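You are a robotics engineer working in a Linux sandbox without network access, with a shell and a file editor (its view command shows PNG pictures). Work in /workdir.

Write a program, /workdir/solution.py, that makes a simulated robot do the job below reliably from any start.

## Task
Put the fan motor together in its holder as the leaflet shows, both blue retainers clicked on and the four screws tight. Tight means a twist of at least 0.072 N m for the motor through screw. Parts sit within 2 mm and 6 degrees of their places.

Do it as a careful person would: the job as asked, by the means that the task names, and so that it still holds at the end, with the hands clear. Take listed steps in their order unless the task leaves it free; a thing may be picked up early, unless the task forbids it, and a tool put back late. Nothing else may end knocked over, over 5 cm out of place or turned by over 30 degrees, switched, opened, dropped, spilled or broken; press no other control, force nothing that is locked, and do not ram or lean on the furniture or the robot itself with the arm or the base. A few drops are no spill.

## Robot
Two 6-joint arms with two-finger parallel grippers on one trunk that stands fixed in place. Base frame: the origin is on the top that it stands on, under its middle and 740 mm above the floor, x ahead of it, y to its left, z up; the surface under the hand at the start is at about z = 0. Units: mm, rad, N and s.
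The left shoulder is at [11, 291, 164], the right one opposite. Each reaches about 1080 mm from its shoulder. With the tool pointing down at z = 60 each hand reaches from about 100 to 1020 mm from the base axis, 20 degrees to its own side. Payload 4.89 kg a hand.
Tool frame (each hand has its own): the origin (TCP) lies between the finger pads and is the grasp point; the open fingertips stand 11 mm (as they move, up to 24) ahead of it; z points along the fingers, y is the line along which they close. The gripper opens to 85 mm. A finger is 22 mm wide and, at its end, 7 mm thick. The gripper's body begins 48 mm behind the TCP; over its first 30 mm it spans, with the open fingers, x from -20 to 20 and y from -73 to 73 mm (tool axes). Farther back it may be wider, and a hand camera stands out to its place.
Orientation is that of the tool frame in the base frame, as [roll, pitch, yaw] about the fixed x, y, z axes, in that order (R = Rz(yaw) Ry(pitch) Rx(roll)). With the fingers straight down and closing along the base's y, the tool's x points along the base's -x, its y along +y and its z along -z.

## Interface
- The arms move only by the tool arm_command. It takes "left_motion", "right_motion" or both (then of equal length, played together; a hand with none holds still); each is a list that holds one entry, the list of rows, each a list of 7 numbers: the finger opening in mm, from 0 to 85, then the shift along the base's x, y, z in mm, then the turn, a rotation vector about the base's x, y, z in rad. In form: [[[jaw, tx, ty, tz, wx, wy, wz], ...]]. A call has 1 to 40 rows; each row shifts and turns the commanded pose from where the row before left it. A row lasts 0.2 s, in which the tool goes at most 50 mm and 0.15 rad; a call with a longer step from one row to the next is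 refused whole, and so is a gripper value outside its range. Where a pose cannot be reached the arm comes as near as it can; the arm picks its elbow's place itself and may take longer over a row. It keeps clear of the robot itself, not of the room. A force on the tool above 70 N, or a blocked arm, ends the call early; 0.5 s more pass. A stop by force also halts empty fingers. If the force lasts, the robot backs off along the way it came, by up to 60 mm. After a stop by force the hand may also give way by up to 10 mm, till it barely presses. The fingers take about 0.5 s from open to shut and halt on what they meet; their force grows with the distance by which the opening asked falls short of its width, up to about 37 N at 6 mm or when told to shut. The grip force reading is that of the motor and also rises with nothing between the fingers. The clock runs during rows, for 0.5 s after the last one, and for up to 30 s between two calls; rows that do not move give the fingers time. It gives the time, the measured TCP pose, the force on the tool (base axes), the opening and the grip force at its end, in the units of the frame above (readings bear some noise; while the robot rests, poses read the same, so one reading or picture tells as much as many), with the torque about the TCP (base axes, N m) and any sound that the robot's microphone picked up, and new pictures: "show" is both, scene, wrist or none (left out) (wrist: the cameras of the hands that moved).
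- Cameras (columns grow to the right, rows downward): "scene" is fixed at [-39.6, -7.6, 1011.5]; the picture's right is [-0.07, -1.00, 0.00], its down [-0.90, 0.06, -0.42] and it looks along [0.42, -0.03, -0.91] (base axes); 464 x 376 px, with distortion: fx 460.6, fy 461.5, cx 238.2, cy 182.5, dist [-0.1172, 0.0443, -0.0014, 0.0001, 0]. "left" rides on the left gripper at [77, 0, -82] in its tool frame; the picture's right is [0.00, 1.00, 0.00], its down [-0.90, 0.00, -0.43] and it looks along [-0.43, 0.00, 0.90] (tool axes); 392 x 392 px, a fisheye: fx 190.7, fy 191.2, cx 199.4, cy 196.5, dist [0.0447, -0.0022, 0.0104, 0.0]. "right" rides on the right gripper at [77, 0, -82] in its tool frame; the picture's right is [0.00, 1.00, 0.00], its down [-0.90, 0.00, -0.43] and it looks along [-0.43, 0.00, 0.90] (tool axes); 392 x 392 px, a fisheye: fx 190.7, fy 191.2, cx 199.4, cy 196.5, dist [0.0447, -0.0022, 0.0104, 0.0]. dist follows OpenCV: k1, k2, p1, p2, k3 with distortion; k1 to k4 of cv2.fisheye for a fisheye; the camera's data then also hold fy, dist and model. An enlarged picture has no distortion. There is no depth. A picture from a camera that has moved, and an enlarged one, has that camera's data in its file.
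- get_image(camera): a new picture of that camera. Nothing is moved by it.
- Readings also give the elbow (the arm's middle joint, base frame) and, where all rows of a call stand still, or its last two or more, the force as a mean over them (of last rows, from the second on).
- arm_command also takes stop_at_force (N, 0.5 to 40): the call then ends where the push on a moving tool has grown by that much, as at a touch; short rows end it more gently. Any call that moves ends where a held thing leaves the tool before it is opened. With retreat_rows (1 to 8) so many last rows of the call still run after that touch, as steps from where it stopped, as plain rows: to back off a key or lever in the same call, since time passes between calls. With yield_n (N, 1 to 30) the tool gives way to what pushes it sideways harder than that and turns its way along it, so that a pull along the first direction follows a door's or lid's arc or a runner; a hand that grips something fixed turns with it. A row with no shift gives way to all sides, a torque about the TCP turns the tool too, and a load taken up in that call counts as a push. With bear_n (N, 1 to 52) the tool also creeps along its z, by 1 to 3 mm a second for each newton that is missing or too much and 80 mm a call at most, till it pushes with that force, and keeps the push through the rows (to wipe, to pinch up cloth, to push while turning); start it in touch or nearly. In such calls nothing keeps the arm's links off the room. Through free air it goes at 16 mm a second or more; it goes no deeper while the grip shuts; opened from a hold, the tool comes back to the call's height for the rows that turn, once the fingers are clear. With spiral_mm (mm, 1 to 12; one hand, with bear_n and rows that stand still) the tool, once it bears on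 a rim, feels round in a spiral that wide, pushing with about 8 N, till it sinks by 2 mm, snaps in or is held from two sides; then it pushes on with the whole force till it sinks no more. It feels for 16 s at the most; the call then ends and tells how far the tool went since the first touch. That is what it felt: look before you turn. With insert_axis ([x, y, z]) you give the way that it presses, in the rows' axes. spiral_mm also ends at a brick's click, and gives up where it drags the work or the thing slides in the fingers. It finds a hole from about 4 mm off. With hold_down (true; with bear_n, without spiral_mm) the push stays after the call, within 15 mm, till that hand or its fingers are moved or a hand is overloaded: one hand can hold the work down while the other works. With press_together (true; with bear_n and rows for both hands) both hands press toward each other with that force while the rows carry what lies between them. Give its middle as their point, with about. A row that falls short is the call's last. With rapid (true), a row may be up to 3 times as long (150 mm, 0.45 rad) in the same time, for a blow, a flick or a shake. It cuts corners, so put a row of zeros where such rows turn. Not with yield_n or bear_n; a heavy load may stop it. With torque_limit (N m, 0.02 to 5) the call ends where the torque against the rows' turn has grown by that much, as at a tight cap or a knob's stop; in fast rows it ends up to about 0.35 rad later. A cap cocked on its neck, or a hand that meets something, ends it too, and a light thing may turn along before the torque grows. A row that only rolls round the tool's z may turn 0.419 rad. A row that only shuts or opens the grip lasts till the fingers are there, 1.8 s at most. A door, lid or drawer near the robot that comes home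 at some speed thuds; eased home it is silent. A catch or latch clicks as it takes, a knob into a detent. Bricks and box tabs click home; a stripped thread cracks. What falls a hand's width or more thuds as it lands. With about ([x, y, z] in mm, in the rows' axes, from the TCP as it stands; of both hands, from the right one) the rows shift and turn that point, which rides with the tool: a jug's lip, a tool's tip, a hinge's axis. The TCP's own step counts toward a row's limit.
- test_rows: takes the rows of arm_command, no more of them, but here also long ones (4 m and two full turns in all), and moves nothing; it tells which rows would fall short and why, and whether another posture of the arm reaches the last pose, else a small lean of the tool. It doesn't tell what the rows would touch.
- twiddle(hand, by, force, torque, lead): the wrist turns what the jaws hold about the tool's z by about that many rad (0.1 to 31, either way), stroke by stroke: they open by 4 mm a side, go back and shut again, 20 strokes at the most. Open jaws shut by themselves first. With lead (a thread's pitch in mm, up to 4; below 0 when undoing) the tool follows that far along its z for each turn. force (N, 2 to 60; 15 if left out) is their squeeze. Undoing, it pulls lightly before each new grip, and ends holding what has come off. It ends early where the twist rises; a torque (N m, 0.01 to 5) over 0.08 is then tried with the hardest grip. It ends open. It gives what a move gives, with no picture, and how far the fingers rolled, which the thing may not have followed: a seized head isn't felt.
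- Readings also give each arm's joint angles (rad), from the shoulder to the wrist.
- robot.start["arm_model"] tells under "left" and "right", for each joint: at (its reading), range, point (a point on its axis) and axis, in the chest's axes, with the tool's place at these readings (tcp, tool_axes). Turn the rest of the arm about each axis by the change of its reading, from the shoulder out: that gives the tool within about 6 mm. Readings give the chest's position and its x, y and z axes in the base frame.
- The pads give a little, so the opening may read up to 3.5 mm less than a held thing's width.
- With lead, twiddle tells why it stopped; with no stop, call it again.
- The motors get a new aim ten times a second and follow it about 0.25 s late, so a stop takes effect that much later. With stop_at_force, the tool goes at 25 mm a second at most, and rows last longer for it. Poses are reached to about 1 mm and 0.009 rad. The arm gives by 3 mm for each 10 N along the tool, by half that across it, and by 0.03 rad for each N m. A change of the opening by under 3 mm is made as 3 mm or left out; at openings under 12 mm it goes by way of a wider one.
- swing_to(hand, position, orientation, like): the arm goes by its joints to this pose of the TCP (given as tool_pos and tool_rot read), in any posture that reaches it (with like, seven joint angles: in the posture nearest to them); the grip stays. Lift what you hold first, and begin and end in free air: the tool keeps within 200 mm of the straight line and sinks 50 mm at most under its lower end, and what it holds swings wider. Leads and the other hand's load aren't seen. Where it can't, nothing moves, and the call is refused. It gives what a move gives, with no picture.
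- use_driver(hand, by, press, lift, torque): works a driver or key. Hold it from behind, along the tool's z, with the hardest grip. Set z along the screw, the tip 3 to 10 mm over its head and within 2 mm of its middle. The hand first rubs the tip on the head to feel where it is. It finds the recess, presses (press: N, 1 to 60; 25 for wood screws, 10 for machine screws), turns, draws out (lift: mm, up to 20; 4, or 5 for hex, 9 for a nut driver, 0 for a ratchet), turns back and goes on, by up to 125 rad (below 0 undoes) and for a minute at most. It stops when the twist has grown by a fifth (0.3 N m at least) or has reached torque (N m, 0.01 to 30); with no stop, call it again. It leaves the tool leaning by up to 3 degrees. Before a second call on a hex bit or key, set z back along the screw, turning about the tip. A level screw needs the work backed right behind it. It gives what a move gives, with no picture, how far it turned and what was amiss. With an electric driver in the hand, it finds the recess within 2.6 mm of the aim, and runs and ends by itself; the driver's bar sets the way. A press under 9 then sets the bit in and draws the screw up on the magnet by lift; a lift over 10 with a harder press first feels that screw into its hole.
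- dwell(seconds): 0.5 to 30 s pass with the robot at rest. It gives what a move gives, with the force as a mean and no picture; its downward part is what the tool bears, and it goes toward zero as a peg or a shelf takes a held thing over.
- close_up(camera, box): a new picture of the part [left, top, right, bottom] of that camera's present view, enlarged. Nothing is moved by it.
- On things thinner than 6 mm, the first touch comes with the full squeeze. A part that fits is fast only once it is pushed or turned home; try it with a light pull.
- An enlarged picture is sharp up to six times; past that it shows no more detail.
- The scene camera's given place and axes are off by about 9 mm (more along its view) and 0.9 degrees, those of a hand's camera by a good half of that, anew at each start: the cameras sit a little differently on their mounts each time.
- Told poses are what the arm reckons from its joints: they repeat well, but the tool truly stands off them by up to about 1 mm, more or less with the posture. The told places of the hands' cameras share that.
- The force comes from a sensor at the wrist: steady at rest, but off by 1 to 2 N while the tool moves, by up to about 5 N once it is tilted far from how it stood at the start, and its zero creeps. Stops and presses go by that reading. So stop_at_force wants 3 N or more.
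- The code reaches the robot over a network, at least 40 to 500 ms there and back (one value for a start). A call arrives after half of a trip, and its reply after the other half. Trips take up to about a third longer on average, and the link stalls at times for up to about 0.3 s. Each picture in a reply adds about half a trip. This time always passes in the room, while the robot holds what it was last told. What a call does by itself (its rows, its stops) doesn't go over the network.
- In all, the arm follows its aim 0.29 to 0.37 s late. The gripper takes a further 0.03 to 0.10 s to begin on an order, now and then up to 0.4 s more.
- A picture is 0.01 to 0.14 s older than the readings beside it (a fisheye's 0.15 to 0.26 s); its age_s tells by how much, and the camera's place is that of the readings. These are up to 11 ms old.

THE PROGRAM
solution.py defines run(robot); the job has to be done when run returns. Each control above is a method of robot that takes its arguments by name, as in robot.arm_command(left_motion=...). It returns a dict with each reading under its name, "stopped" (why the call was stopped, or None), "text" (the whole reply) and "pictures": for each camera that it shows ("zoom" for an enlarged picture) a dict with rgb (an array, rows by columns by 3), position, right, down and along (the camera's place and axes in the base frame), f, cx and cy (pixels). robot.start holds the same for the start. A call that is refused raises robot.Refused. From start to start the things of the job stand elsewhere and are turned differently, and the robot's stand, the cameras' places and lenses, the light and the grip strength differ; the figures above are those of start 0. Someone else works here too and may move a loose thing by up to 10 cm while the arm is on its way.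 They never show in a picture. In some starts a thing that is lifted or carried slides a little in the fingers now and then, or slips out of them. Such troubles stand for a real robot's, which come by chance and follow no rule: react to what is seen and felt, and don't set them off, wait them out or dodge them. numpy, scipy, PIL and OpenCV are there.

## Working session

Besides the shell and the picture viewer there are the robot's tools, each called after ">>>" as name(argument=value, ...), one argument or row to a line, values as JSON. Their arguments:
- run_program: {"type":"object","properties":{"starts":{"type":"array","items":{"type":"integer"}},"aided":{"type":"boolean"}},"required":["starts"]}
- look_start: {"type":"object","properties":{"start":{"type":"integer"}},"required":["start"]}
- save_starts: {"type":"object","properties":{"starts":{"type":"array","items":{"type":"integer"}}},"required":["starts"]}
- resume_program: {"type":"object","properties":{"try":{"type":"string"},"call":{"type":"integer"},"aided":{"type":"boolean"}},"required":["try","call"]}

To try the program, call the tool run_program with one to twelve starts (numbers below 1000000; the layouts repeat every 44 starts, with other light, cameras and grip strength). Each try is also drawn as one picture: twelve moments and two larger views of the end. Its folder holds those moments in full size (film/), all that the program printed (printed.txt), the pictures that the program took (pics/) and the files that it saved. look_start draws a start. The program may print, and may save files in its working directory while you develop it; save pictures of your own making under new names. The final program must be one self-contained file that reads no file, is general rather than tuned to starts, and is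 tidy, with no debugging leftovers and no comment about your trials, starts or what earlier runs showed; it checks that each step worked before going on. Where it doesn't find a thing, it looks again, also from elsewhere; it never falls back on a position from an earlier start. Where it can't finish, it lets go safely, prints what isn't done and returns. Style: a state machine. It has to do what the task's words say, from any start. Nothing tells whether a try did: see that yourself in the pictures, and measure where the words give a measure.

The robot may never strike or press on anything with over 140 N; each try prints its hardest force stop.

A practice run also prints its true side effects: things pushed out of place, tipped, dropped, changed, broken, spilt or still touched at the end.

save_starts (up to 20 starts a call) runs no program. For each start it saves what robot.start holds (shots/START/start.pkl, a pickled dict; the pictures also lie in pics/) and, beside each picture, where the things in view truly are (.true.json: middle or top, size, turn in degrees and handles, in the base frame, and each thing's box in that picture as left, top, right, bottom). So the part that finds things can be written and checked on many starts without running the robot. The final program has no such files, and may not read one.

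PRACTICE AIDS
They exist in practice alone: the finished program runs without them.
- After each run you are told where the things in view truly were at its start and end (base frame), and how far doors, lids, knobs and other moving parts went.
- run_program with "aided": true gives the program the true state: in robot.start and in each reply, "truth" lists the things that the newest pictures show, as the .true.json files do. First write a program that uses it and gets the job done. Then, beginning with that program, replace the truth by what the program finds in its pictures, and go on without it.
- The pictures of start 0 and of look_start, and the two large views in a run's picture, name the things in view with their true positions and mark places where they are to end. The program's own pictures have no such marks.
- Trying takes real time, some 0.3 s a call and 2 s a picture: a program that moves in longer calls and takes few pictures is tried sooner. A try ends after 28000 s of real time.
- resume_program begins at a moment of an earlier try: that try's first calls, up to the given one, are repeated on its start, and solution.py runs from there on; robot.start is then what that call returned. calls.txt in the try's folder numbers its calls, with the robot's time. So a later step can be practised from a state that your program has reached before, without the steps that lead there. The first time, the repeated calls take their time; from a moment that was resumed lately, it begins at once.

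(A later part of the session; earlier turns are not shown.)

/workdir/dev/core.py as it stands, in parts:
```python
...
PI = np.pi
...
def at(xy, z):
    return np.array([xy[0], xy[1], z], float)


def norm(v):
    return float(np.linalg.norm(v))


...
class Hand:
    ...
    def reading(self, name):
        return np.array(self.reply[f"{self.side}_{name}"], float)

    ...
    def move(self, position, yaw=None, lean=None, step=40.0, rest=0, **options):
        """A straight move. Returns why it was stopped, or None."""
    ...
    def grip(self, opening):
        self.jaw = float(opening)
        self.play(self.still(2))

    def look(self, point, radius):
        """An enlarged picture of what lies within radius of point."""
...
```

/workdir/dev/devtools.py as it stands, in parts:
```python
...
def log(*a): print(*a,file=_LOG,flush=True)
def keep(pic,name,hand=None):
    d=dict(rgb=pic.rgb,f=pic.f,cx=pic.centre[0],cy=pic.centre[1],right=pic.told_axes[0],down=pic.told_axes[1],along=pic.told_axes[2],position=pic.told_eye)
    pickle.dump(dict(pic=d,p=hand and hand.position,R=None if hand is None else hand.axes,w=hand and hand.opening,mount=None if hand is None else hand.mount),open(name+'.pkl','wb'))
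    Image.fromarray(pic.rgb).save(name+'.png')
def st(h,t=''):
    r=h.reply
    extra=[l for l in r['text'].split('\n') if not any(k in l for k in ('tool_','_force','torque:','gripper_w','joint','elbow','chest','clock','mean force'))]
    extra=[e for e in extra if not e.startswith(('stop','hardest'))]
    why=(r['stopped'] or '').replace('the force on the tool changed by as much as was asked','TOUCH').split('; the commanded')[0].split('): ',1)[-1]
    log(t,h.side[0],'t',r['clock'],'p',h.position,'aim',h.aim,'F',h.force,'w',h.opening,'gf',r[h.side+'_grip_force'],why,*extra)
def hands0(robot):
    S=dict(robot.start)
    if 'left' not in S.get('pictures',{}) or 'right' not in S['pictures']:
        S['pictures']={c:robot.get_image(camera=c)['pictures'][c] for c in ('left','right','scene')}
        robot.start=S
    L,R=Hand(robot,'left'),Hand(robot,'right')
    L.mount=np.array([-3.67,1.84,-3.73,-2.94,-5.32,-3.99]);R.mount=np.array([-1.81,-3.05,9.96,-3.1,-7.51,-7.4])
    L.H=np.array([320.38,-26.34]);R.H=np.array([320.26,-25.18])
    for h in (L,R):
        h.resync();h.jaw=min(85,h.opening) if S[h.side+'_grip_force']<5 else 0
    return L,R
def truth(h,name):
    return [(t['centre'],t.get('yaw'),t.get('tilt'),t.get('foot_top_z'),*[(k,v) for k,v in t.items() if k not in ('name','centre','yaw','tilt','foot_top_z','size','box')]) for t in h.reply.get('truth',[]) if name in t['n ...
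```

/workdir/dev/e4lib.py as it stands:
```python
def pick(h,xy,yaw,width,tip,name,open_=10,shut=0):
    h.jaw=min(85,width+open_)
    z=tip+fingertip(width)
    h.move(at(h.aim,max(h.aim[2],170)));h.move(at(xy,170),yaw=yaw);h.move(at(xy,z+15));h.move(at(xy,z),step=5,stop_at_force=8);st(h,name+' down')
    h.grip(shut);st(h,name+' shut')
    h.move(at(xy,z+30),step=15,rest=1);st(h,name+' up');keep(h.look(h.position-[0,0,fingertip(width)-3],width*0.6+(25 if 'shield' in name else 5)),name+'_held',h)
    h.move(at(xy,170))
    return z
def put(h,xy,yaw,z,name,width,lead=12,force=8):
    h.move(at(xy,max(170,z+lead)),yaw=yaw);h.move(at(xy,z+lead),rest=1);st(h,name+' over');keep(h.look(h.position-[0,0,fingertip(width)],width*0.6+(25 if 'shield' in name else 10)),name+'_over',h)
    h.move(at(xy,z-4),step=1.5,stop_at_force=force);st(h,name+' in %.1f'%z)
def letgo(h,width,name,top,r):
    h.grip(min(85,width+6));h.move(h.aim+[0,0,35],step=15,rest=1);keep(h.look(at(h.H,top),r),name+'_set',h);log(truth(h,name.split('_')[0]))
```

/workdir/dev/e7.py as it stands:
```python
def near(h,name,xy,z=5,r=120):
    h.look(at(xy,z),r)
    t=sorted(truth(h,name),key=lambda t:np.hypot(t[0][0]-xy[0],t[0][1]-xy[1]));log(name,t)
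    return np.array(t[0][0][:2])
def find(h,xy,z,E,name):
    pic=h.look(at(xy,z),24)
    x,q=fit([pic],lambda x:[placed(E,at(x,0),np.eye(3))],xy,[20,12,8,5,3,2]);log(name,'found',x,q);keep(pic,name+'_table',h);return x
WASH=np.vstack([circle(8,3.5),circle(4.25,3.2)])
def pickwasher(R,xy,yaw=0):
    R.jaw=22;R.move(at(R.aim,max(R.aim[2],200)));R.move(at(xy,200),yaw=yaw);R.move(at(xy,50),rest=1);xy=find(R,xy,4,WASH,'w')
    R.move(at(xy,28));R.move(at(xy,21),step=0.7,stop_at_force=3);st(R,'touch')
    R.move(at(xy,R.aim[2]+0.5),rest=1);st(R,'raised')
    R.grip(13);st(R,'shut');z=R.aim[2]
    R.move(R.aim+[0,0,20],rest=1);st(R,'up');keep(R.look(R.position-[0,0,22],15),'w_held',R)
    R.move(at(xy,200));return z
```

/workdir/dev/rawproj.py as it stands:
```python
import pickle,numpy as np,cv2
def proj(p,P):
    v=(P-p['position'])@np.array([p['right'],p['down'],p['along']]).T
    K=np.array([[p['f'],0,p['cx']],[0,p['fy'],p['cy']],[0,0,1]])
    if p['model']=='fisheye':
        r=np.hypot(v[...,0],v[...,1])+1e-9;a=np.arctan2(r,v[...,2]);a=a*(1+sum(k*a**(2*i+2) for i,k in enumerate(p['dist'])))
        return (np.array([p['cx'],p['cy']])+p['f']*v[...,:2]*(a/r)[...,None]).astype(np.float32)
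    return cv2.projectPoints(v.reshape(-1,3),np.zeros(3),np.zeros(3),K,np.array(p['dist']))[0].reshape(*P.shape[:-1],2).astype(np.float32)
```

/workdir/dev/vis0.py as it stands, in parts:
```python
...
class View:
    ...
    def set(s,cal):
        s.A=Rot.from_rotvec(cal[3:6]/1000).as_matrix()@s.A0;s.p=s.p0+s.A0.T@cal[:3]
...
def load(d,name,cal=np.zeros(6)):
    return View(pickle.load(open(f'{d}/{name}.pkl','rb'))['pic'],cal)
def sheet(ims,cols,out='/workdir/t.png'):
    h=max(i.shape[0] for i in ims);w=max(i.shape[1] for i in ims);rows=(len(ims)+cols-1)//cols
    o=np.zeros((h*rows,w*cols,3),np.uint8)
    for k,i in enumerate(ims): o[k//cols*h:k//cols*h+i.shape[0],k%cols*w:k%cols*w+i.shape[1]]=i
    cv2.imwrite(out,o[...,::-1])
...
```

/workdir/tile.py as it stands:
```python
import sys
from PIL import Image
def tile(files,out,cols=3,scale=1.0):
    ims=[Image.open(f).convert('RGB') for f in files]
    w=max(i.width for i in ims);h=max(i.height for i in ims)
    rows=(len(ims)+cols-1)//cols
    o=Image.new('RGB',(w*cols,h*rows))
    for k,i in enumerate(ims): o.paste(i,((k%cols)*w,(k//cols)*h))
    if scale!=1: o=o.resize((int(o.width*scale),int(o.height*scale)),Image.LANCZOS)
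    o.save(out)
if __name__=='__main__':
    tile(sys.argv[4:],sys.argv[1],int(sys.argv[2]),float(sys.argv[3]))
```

View /workdir/t.png

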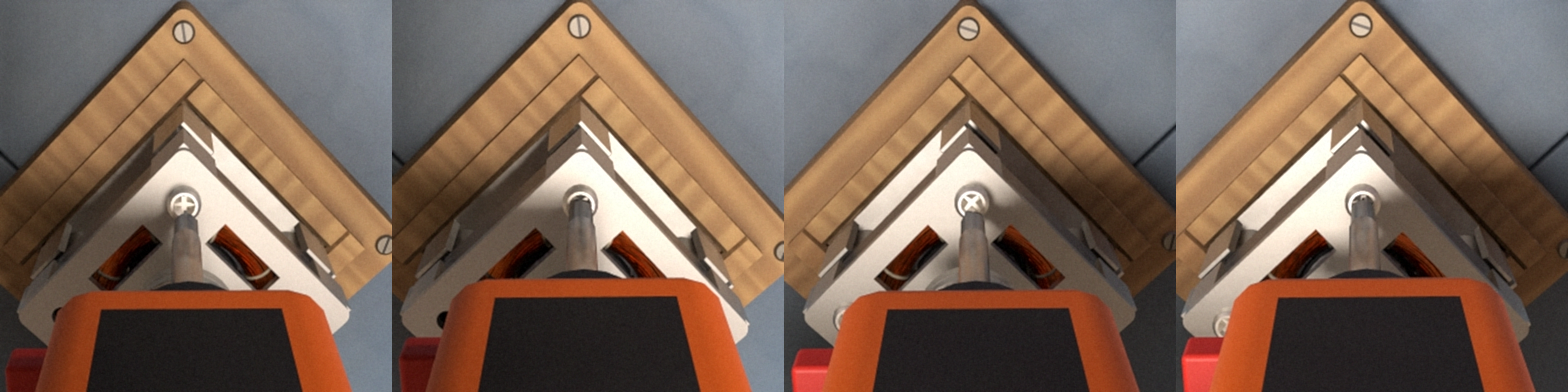

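```bash
cd /workdir/dev
cat > m5.py <<'EOF'
from rawproj import *
import json,glob
from vis0 import sheet
ims=[]
for s in range(20):
    S=pickle.load(open(f'../shots/{s}/start.pkl','rb'));p=S['pictures']['scene']
    sc=[]
    for f in glob.glob(f'../shots/{s}/pics/*.true.json'):
        t=json.load(open(f));sc+=[k['centre'] for k in (t if isinstance(t,list) else t.get('things',t)) if 'through screw' in k['name']]
    sc=sorted(set(map(tuple,sc)),key=lambda c:c[1]);print(s,sc)
    c=np.array([sc[-1][0]+9,sc[-1][1]-195,110.]) if sc else np.array([400,-350,110.])
    u=proj(p,c[None])[0]
    M=np.float32([[4,0,155-4*u[0]],[0,4,170-4*u[1]]])
    im=cv2.warpAffine(p['rgb'],M,(310,310),flags=cv2.INTER_CUBIC);cv2.putText(im,str(s),(5,20),0,.7,(255,255,0),2);ims.append(im)
sheet(ims,5)
EOF
python3 m5.py
```

```text
0 [(410.0, -250.0, 30.0), (410.0, -220.0, 30.0), (410.0, -190.0, 30.0)]
1 [(360.0, -250.0, 30.0), (360.0, -220.0, 30.0), (360.0, -190.0, 30.0)]
2 [(410.0, -250.0, 30.0), (410.0, -220.0, 30.0), (410.0, -190.0, 30.0)]
3 [(360.0, -250.0, 30.0), (360.0, -220.0, 30.0), (360.0, -190.0, 30.0)]
4 [(410.0, -200.0, 30.0), (410.0, -170.0, 30.0), (410.0, -140.0, 30.0)]
5 [(410.0, -150.0, 30.0), (410.0, -120.0, 30.0), (410.0, -90.0, 30.0)]
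6 [(360.0, -300.0, 30.0), (360.0, -270.0, 30.0), (360.0, -240.0, 30.0)]
7 [(410.0, -250.0, 30.0), (410.0, -220.0, 30.0), (410.0, -190.0, 30.0)]
8 [(410.0, -250.0, 30.0), (410.0, -220.0, 30.0), (410.0, -190.0, 30.0)]
9 [(410.0, -280.0, 30.0), (410.0, -250.0, 30.0), (410.0, -220.0, 30.0), (410.0, -190.0, 30.0)]
10 [(410.0, -300.0, 30.0), (410.0, -270.0, 30.0), (410.0, -240.0, 30.0)]
11 [(410.0, -150.0, 30.0), (410.0, -120.0, 30.0), (410.0, -90.0, 30.0)]
12 [(410.0, -250.0, 30.0), (410.0, -220.0, 30.0), (410.0, -190.0, 30.0)]
13 [(310.0, -250.0, 30.0), (310.0, -220.0, 30.0), (310.0, -190.0, 30.0)]
14 [(410.0, -150.0, 30.0), (410.0, -120.0, 30.0), (410.0, -90.0, 30.0)]
15 [(360.0, -250.0, 30.0), (360.0, -220.0, 30.0), (360.0, -190.0, 30.0)]
16 [(410.0, -150.0, 30.0), (410.0, -120.0, 30.0), (410.0, -90.0, 30.0)]
17 [(410.0, -250.0, 30.0), (410.0, -220.0, 30.0), (410.0, -190.0, 30.0)]
18 [(360.0, -150.0, 30.0), (360.0, -120.0, 30.0), (360.0, -90.0, 30.0)]
19 [(410.0, -180.0, 30.0), (410.0, -150.0, 30.0), (410.0, -120.0, 30.0), (410.0, -90.0, 30.0)]
```

View /workdir/t.png

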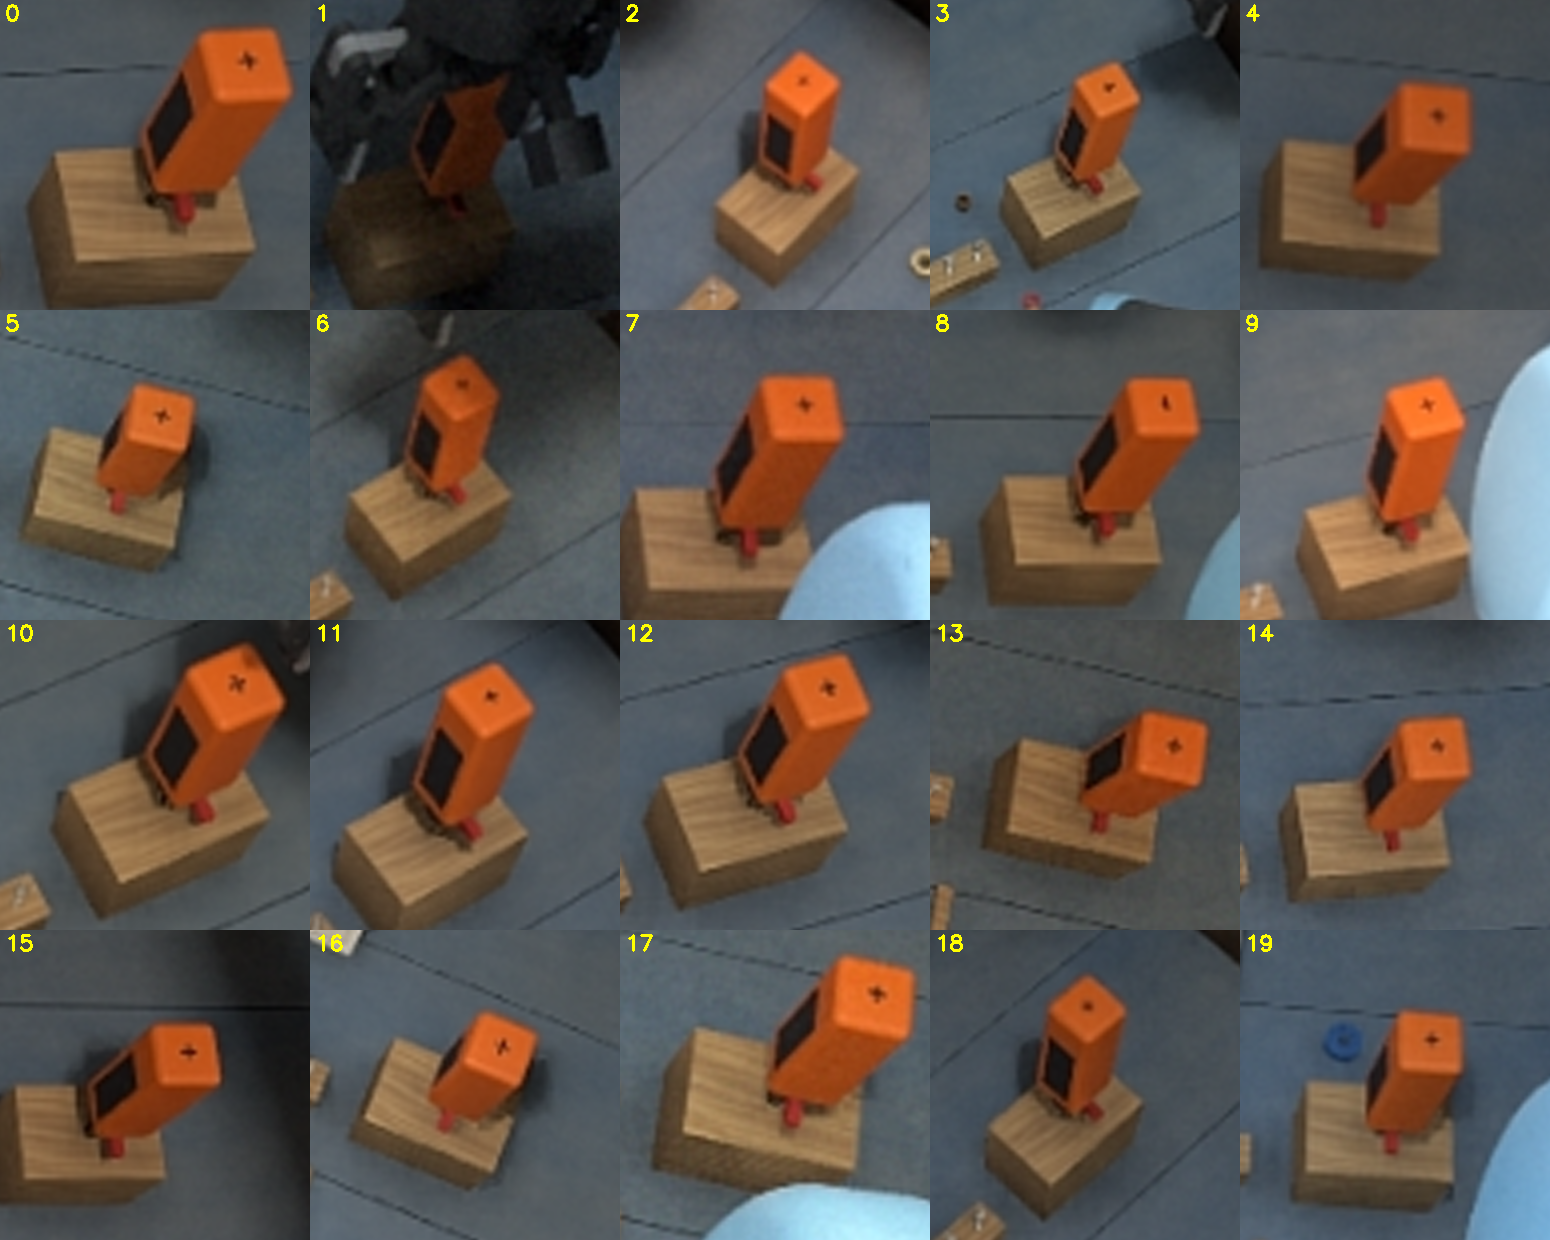

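```bash
cd /workdir/dev; cat > e13.py <<'EOF'
def settle(h,T,tol=0.45):
    for i in range(4):
        e=T-h.position
        if norm(e[:2])<tol: break
        h.move(h.aim+e)
def run(robot):
    L,R=hands0(robot)
    R.jaw=0
    R.move(at(R.aim,380));R.move([419,-385,380],yaw=-PI/2);R.move([419,-385,285]);settle(R,np.array([419.3,-384.6,285]));keep(R.look([419,-385,70],20),'d_back',R)
    R.move(at(R.aim,265),step=2,stop_at_force=5);st(R,'enter');R.move(at(R.aim,200),step=4,stop_at_force=6);st(R,'in')
    R.grip(60);R.move(at(R.aim,280));keep(R.look([419,-385,200],60),'d_set',R);log(truth(R,'driver'))
    xy=np.array([295.3,-49.3]);R.jaw=17;R.move(at(xy,280),yaw=PI/4);R.move(at(xy,130));R.move(at(xy,120),step=0.7,stop_at_force=3);st(R,'plate')
    R.move(R.aim+[0,0,0.7]);R.grip(0);st(R,'head');log(R.reading('wrist_torque'))
    for k in range(8):
        R.move(R.aim,yaw=R.yaw-0.03,rest=2);log(k,R.reading('wrist_torque'),R.reading('tool_rot')*1000)
    keep(R.look(at(xy,104),15),'t_turn',R);log(truth(R,'through')[0])
    R.grip(17);R.move(at(R.aim,240))
    R.move([393,71,240],yaw=0);R.move([393,71,70],rest=1);keep(R.look([393,71,3],35),'lying',R);log([t for t in R.reply['truth'] if 'through' in t['name']])
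EOF
cat core.py devtools.py e4lib.py e7.py e13.py > ../solution.py
```

```text
(no output)
```

>>> resume_program(
  try="018_start0",
  call=386,
  aided=true,
)

```text
start 0: the program ran to its end; ended at 833 s after 32 calls; force stops 0; side effects: none; picture: runs/019_start0/film.png
truly, at the start (base frame, mm): rear end shield middle [160.0, -6.0, 17.0], turned 100.0 degrees; wound stator middle [261.0, 200.0, 21.0], turned 173.0 degrees; front end shield middle [437.0, 94.0, 18.0], turned 31.0 degrees; motor rotor middle [377.0, 213.0, 78.0], turned 143.0 degrees; black spacer sleeve middle [234.0, -220.0, 5.0], turned 45.0 degrees; oil felt ring middle [229.0, -64.0, 5.0], turned -110.0 degrees; bronze bush middle [165.0, -142.0, 6.0], turned -128.0 degrees; red thrust washer middle [183.0, -193.0, 2.0], turned -98.0 degrees; oil felt ring middle [267.0, 92.0, 5.0], turned 158.0 degrees; bronze bush middle [448.0, -21.0, 6.0], turned 33.0 degrees; red thrust washer middle [315.0, -348.0, 2.0], turned -104.0 degrees; blue bearing retainer middle [156.0, -300.0, 5.0], turned 89.0 degrees; blue bearing retainer middle [382.0, -115.0, 5.0], turned -115.0 degrees; motor through screw middle [410.0, -190.0, 30.0], turned -90.0 degrees; motor through screw middle [410.0, -220.0, 30.0], turned -90.0 degrees; motor through screw middle [410.0, -250.0, 30.0], turned -90.0 degrees
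truly, at the end (base frame, mm): rear end shield middle [320.0, -25.0, 47.0], turned 90.0 degrees; wound stator middle [320.0, -25.0, 70.0], turned -180.0 degrees; front end shield middle [320.0, -26.0, 93.0], turned 0.0 degrees; motor rotor middle [320.0, -25.0, 86.0], turned 142.0 degrees; black spacer sleeve middle [320.0, -25.0, 86.0], turned 46.0 degrees; oil felt ring middle [267.0, 92.0, 5.0], turned 158.0 degrees; bronze bush middle [448.0, -21.0, 6.0], turned 33.0 degrees; blue bearing retainer middle [156.0, -300.0, 5.0], turned 89.0 degrees; motor through screw middle [296.0, -50.0, 78.0], turned -91.0 degrees; motor through screw middle [393.0, 71.0, 3.0], turned -8.0 degrees; motor through screw middle [296.0, -1.0, 78.0], turned -139.0 degrees; motor through screw middle [410.0, -280.0, 30.0], turned -90.0 degrees; leaflet middle [624.0, -37.0, 133.0], turned -88.0 degrees
truly, parts that move: way bar (green end pushed in: it drives in; red: o slides from -5 (shut) to 5 (open) mm: 5 at the start, 5 to 5 on the way, 5 at the end; electric cross screwdriver shaft turns from 0 (shut) to 360 (open) degrees: -0 at the start, -4720.6 to -0 on the way, -4720.6 at the end
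```

```bash
cd /workdir; D=runs/019_start0; cat $D/log.txt | cut -c1-420; python3 tile.py t.png 4 1 $D/d_back.png $D/d_set.png $D/t_turn.png $D/lying.png; tail -1 $D/calls.txt
```

```text
enter r t 787.3 p [ 419.4 -384.9  265.1] aim [ 418.1 -384.7  265. ] F [ 0.4 -0.1 -3.1] w 42.1 gf 36.5 
in r t 791.9 p [ 419.7 -384.6  206.5] aim [ 419.7 -384.6  206.5] F [ 1.4 -0.6 -2.5] w 42.1 gf 36.0 TOUCH
[([422.0, -382.0, 159.0], -89.0, 2, [91.0, 227.0]), ([420.0, -385.0, 55.0], None, None, None, ('moves', 'turns'), ('axis', [0.01, 0.02, 1.0]), ('pivot', [420.0, -386.0, 6.0]), ('now', -4720.6), ('shut_open', [0.0, 360.0]))]
plate r t 806.3 p [295.9 -50.8 124.4] aim [295.9 -50.8 124.4] F [ 0.2 -0.4  1. ] w 17.2 gf 0.1 TOUCH
head r t 809.4 p [295.5 -50.3 125.3] aim [295.9 -50.8 125.1] F [-0.5  1.1  0.2] w 8.7 gf 36.7 
[ 0.1   0.09 -0.01]
0 [0.   0.1  0.08] [-3138.     0. -2383.]
1 [0.01 0.04 0.05] [-3138.     0. -2417.]
2 [-0.01  0.03  0.07] [-3138.     0. -2442.]
3 [0.   0.04 0.06] [-3138.     0. -2477.]
4 [0.   0.03 0.05] [-3138.     0. -2503.]
5 [0.02 0.04 0.04] [-3138.     0. -2538.]
6 [0.03 0.   0.06] [-3140.     0. -2564.]
7 [0.01 0.07 0.09] [-3140.     0. -2599.]
([296.0, -50.0, 78.0], -91.0, 0, [52.0, 104.0])
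[{'name': 'motor through screw', 'centre': [296.0, -50.0, 78.0], 'size': [9.0, 9.0, 52.0], 'yaw': -91.0, 'tilt': 0, 'foot_top_z': [52.0, 104.0]}, {'name': 'motor through screw', 'centre': [393.0, 71.0, 3.0], 'size': [9.0, 9.0, 52.0], 'yaw': -8.0, 'tilt': 87, 'foot_top_z': [-4.0, 11.0]}, {'name': 'motor through screw', 'centre': [296.0, -1.0, 78.0], 'size': [9.0, 9.0, 52.0], 'yaw': -139.0, 'tilt': 0, 'foot_top_z': [52
418 832.9 s close_up
```

View /workdir/t.png

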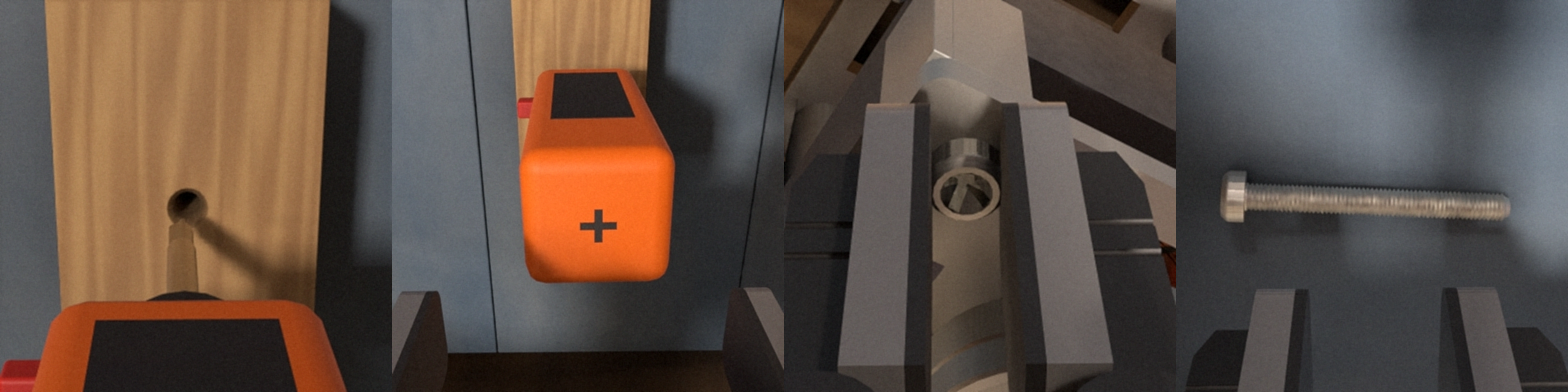

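```bash
cd /workdir/dev
cat > m6.py <<'EOF'
import pickle,json,glob,numpy as np
np.set_printoptions(precision=1,suppress=True,linewidth=200)
S=pickle.load(open('../shots/0/start.pkl','rb'))
print(json.dumps(S['arm_model'],default=lambda a:np.round(a,3).tolist()))
T={}
for s in range(20):
    S=pickle.load(open(f'../shots/{s}/start.pkl','rb'))
    seen={}
    for f in glob.glob(f'../shots/{s}/pics/*.true.json'):
        t=json.load(open(f))
        for k in (t if isinstance(t,list) else t.get('things',t)): seen[(k['name'],tuple(k['centre']))]=k
    T[s]=list(seen.values())
    odd=[(k['name'][-9:],k['centre'],k['tilt']) for k in T[s] if k['tilt']>1 and not('rotor' in k['name'] and k['tilt']==90)]
    near=[(k['name'][-9:],k['centre'][:2],int(d)) for k in T[s] for d in [min(np.hypot(k['centre'][0]-60,abs(k['centre'][1])-420),np.hypot(k['centre'][0]-35,k['centre'][1])+60)] if d<215]
    print(s,len([k for k in T[s] if 'screw' not in k['name']]),S['chest position'],np.array(S['arm_model']['left']['joints'][0]['point'] if 'joints' in S['arm_model']['left'] else 0),'odd',odd,'near',near)
pickle.dump(T,open('truth20.pkl','wb'))
EOF
python3 m6.py
```

```text
{"left": {"at": [0.36146, 0.20665, 0.0, 1.43309, 1.63974, 1.5694, 0.36216], "range": [[-2.96706, 2.96706], [-1.65806, 1.95477], [0.0, 0.0], [0.03491, 2.86234], [-1.15192, 4.76475], [-2.96706, 2.96706], [-3.05433, 3.05433]], "point": [[60.0, 420.0, 0.0], [11.2, 290.9, 0.0], [11.2, 290.9, 0.0], [139.1, 382.6, 416.0], [504.9, 244.3, 389.0], [459.9, 125.5, 389.0], [553.4, 90.0, 289.0]], "axis": [[0.0, 0.0, -1.0], [0.3536, 0.9354, 0.0], [0.0, 0.0, 0.0], [0.3536, 0.9354, 0.0], [-0.3536, -0.9354, 0.0], [0.9354, -0.3536, 0.0], [0.0005, 0.0013, 1.0]], "slides": [false, false, false, false, false, false, false], "tcp": [553.4, 89.8,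 147.0], "tool_axes": [[-1.0, -0.0006, 0.0005], [-0.0006, 1.0, -0.0013], [-0.0005, -0.0013, -1.0]]}, "right": {"at": [-0.10996, -0.0672, 0.0, 1.6893, 1.62211, 1.57115, -0.10996], "range": [[-2.96706, 2.96706], [-1.65806, 1.95477], [0.0, 0.0], [0.03491, 2.86234], [-1.15192, 4.76475], [-2.96706, 2.96706], [-3.05433, 3.05433]], "point": [[60.0, -420.0, 0.0], [75.1, -282.8, 0.0], [75.1, -282.8, 0.0], [32.4, -409.9, 424.1], [421.5, -452.9, 404.0], [435.4, -326.6, 404.0], [534.8, -337.6, 304.0]], "axis": [[0.0, 0.0, 1.0], [0.1098, 0.994, 0.0], [0.0, 0.0, 0.0], [0.1098, 0.994, 0.0], [-0.1098, -0.994, 0.0], [-0.994, 0.1098, -0.0001], [0.0, -0.0003, -1.0]], "slides": [false, false, false, false, false, false, false], "tcp": [534.9, -337.7, 162.0], "tool_axes": [[-1.0, 0.0001, 0.0], [0.0001, 1.0, -0.0003], [0.0, -0.0003, -1.0]]}}
0 13 [-0.0, -0.1, 164.2] 0 odd [('tor rotor', [377.0, 213.0, 78.0], 7)] near [('nd shield', [160.0, -6.0], 185), (' retainer', [156.0, -300.0], 153)]
1 13 [0.0, -0.2, 164.1] 0 odd [] near [('st washer', [195.0, -319.0], 168), ('felt ring', [81.0, -55.0], 131), ('onze bush', [136.0, -61.0], 177), ('st washer', [169.0, -271.0], 184)]
2 13 [0.1, -0.0, 164.1] 0 odd [] near [('tor rotor', [164.0, 67.0], 205), (' retainer', [182.0, -345.0], 143)]
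3 13 [0.0, -0.0, 164.0] 0 odd [] near [('nd shield', [122.0, 268.0], 164), ('nd shield', [223.0, 311.0], 196), ('er sleeve', [85.0, 93.0], 165), ('felt ring', [170.0, -76.0], 214), ('st washer', [153.0, -318.0], 138), ('onze bush', [194.0, -437.0], 135)]
4 13 [0.1, -0.1, 164.1] 0 odd [] near [('nd shield', [137.0, 250.0], 186), ('felt ring', [220.0, -309.0], 194)]
5 13 [0.0, 0.0, 164.0] 0 odd [] near [('nd stator', [140.0, 76.0], 189), ('nd shield', [240.0, 332.0], 200)]
6 13 [-0.1, 0.0, 164.0] 0 odd [] near [('nd shield', [148.0, 35.0], 178), ('er sleeve', [248.0, -320.0], 212), ('st washer', [259.0, -406.0], 199), ('st washer', [197.0, -283.0], 193), (' retainer', [169.0, -457.0], 115)]
7 13 [0.0, -0.2, 163.9] 0 odd [('tor rotor', [489.0, 299.0, 16.0], 98)] near []
8 13 [0.2, 0.1, 164.0] 0 odd [('st washer', [351.0, -317.0, 7.0], 48)] near []
9 12 [0.0, 0.0, 164.0] 0 odd [] near [('felt ring', [117.0, -239.0], 189), ('st washer', [236.0, -353.0], 188)]
10 13 [0.1, 0.2, 164.2] 0 odd [] near [('nd shield', [130.0, -9.0], 155), ('felt ring', [148.0, -100.0], 210), (' retainer', [94.0, -250.0], 173)]
11 13 [0.0, 0.1, 164.1] 0 odd [] near []
12 13 [-0.0, -0.1, 164.0] 0 odd [] near [('st washer', [166.0, -258.0], 193), (' retainer', [218.0, -299.0], 199)]
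13 13 [0.1, -0.1, 164.0] 0 odd [] near [('nd stator', [171.0, 330.0], 142), ('er sleeve', [111.0, -135.0], 214), ('st washer', [107.0, -251.0], 175)]
14 13 [0.1, -0.2, 163.8] 0 odd [] near [('nd shield', [113.0, 121.0], 203)]
15 13 [0.1, -0.1, 164.2] 0 odd [] near [('nd shield', [71.0, 104.0], 170), ('er sleeve', [217.0, -276.0], 213), (' retainer', [254.0, -361.0], 202)]
16 13 [-0.1, -0.0, 164.2] 0 odd [] near [('nd shield', [141.0, 42.0], 174), ('felt ring', [157.0, -95.0], 214), ('onze bush', [173.0, -48.0], 206)]
17 13 [-0.0, -0.2, 163.9] 0 odd [] near [('nd stator', [165.0, 27.0], 192), ('er sleeve', [166.0, -377.0], 114)]
18 13 [0.1, 0.1, 164.1] 0 odd [] near [('nd shield', [120.0, 37.0], 152), ('felt ring', [200.0, -300.0], 184), (' retainer', [106.0, -108.0], 189)]
19 12 [-0.0, -0.1, 164.1] 0 odd [] near [('nd shield', [170.0, 5.0], 195), ('nd shield', [273.0, 402.0], 213)]
```

```bash
cd /workdir; D=runs/007_start0; python3 tile.py t.png 4 1 $D/stick0.png $D/stick1.png $D/leaf0.png $D/leaf1.png $D/grip10.png $D/grip40.png $D/grip85.png $D/rot0.png
```

```text
(no output)
```

View /workdir/t.png

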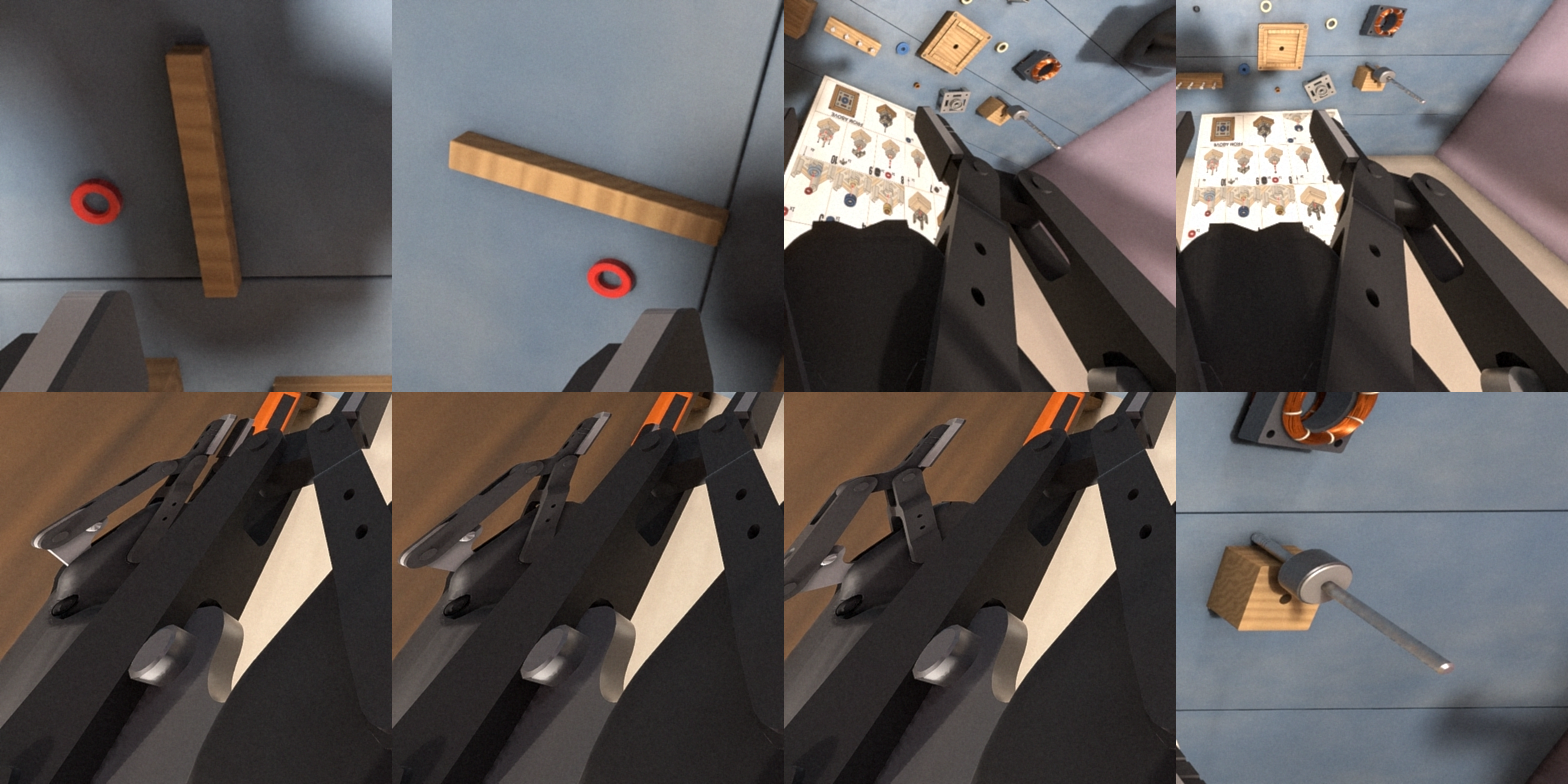

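```bash
cd /workdir; ls runs/019_start0/film; python3 -c "
from PIL import Image
import glob
for f in sorted(glob.glob('runs/019_start0/film/*'))[-3:]+['runs/019_start0/film.png']: print(f,Image.open(f).size)"
```

```text
00_602s.png
01_649s.png
02_649s.png
03_685s.png
04_722s.png
05_722s.png
06_761s.png
07_761s.png
08_774s.png
09_816s.png
10_816s.png
11_833s.png
runs/019_start0/film/09_816s.png (640, 400)
runs/019_start0/film/10_816s.png (640, 400)
runs/019_start0/film/11_833s.png (640, 400)
runs/019_start0/film.png (1280, 1000)
```

View /workdir/runs/019_start0/film.png

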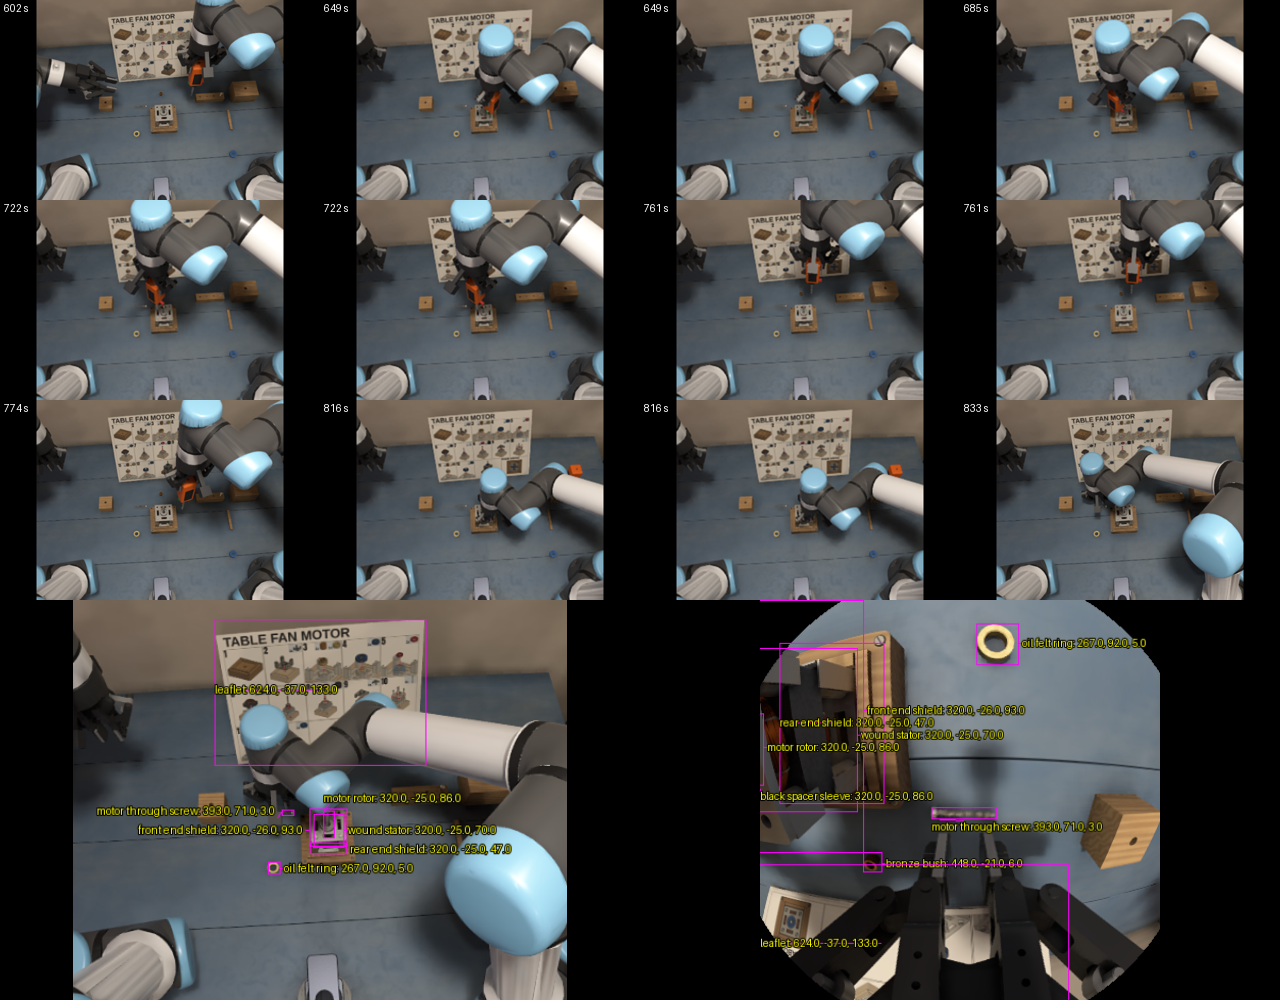

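```bash
cd /workdir/dev; cat > e14.py <<'EOF'
def run(robot):
    L,R=Hand(robot,'left'),Hand(robot,'right')
    T={}
    def shoot(h,ys):
        for y in ys:
            for x in (150,325,500):
                keep(h.look([x,y,0],150),'v_%d_%d'%(x,y),h)
                for t in h.reply['truth']: T[(t['name'],tuple(t['centre']))]=t
    log(L.position,R.position)
    for h,y in ((L,290),(R,-290)):
        h.move(at(h.aim,350));h.move([400,y,350],rest=1);st(h)
    shoot(L,(190,380));shoot(R,(-380,-190))
    R.move([400,-20,350],rest=1);st(R);shoot(R,(0,))
    pickle.dump(list(T.values()),open('truth.pkl','wb'))
    keep(R.look([0,0,150],250),'pole',R)
EOF
cat core.py devtools.py e14.py > ../solution.py
```

```text
(no output)
```

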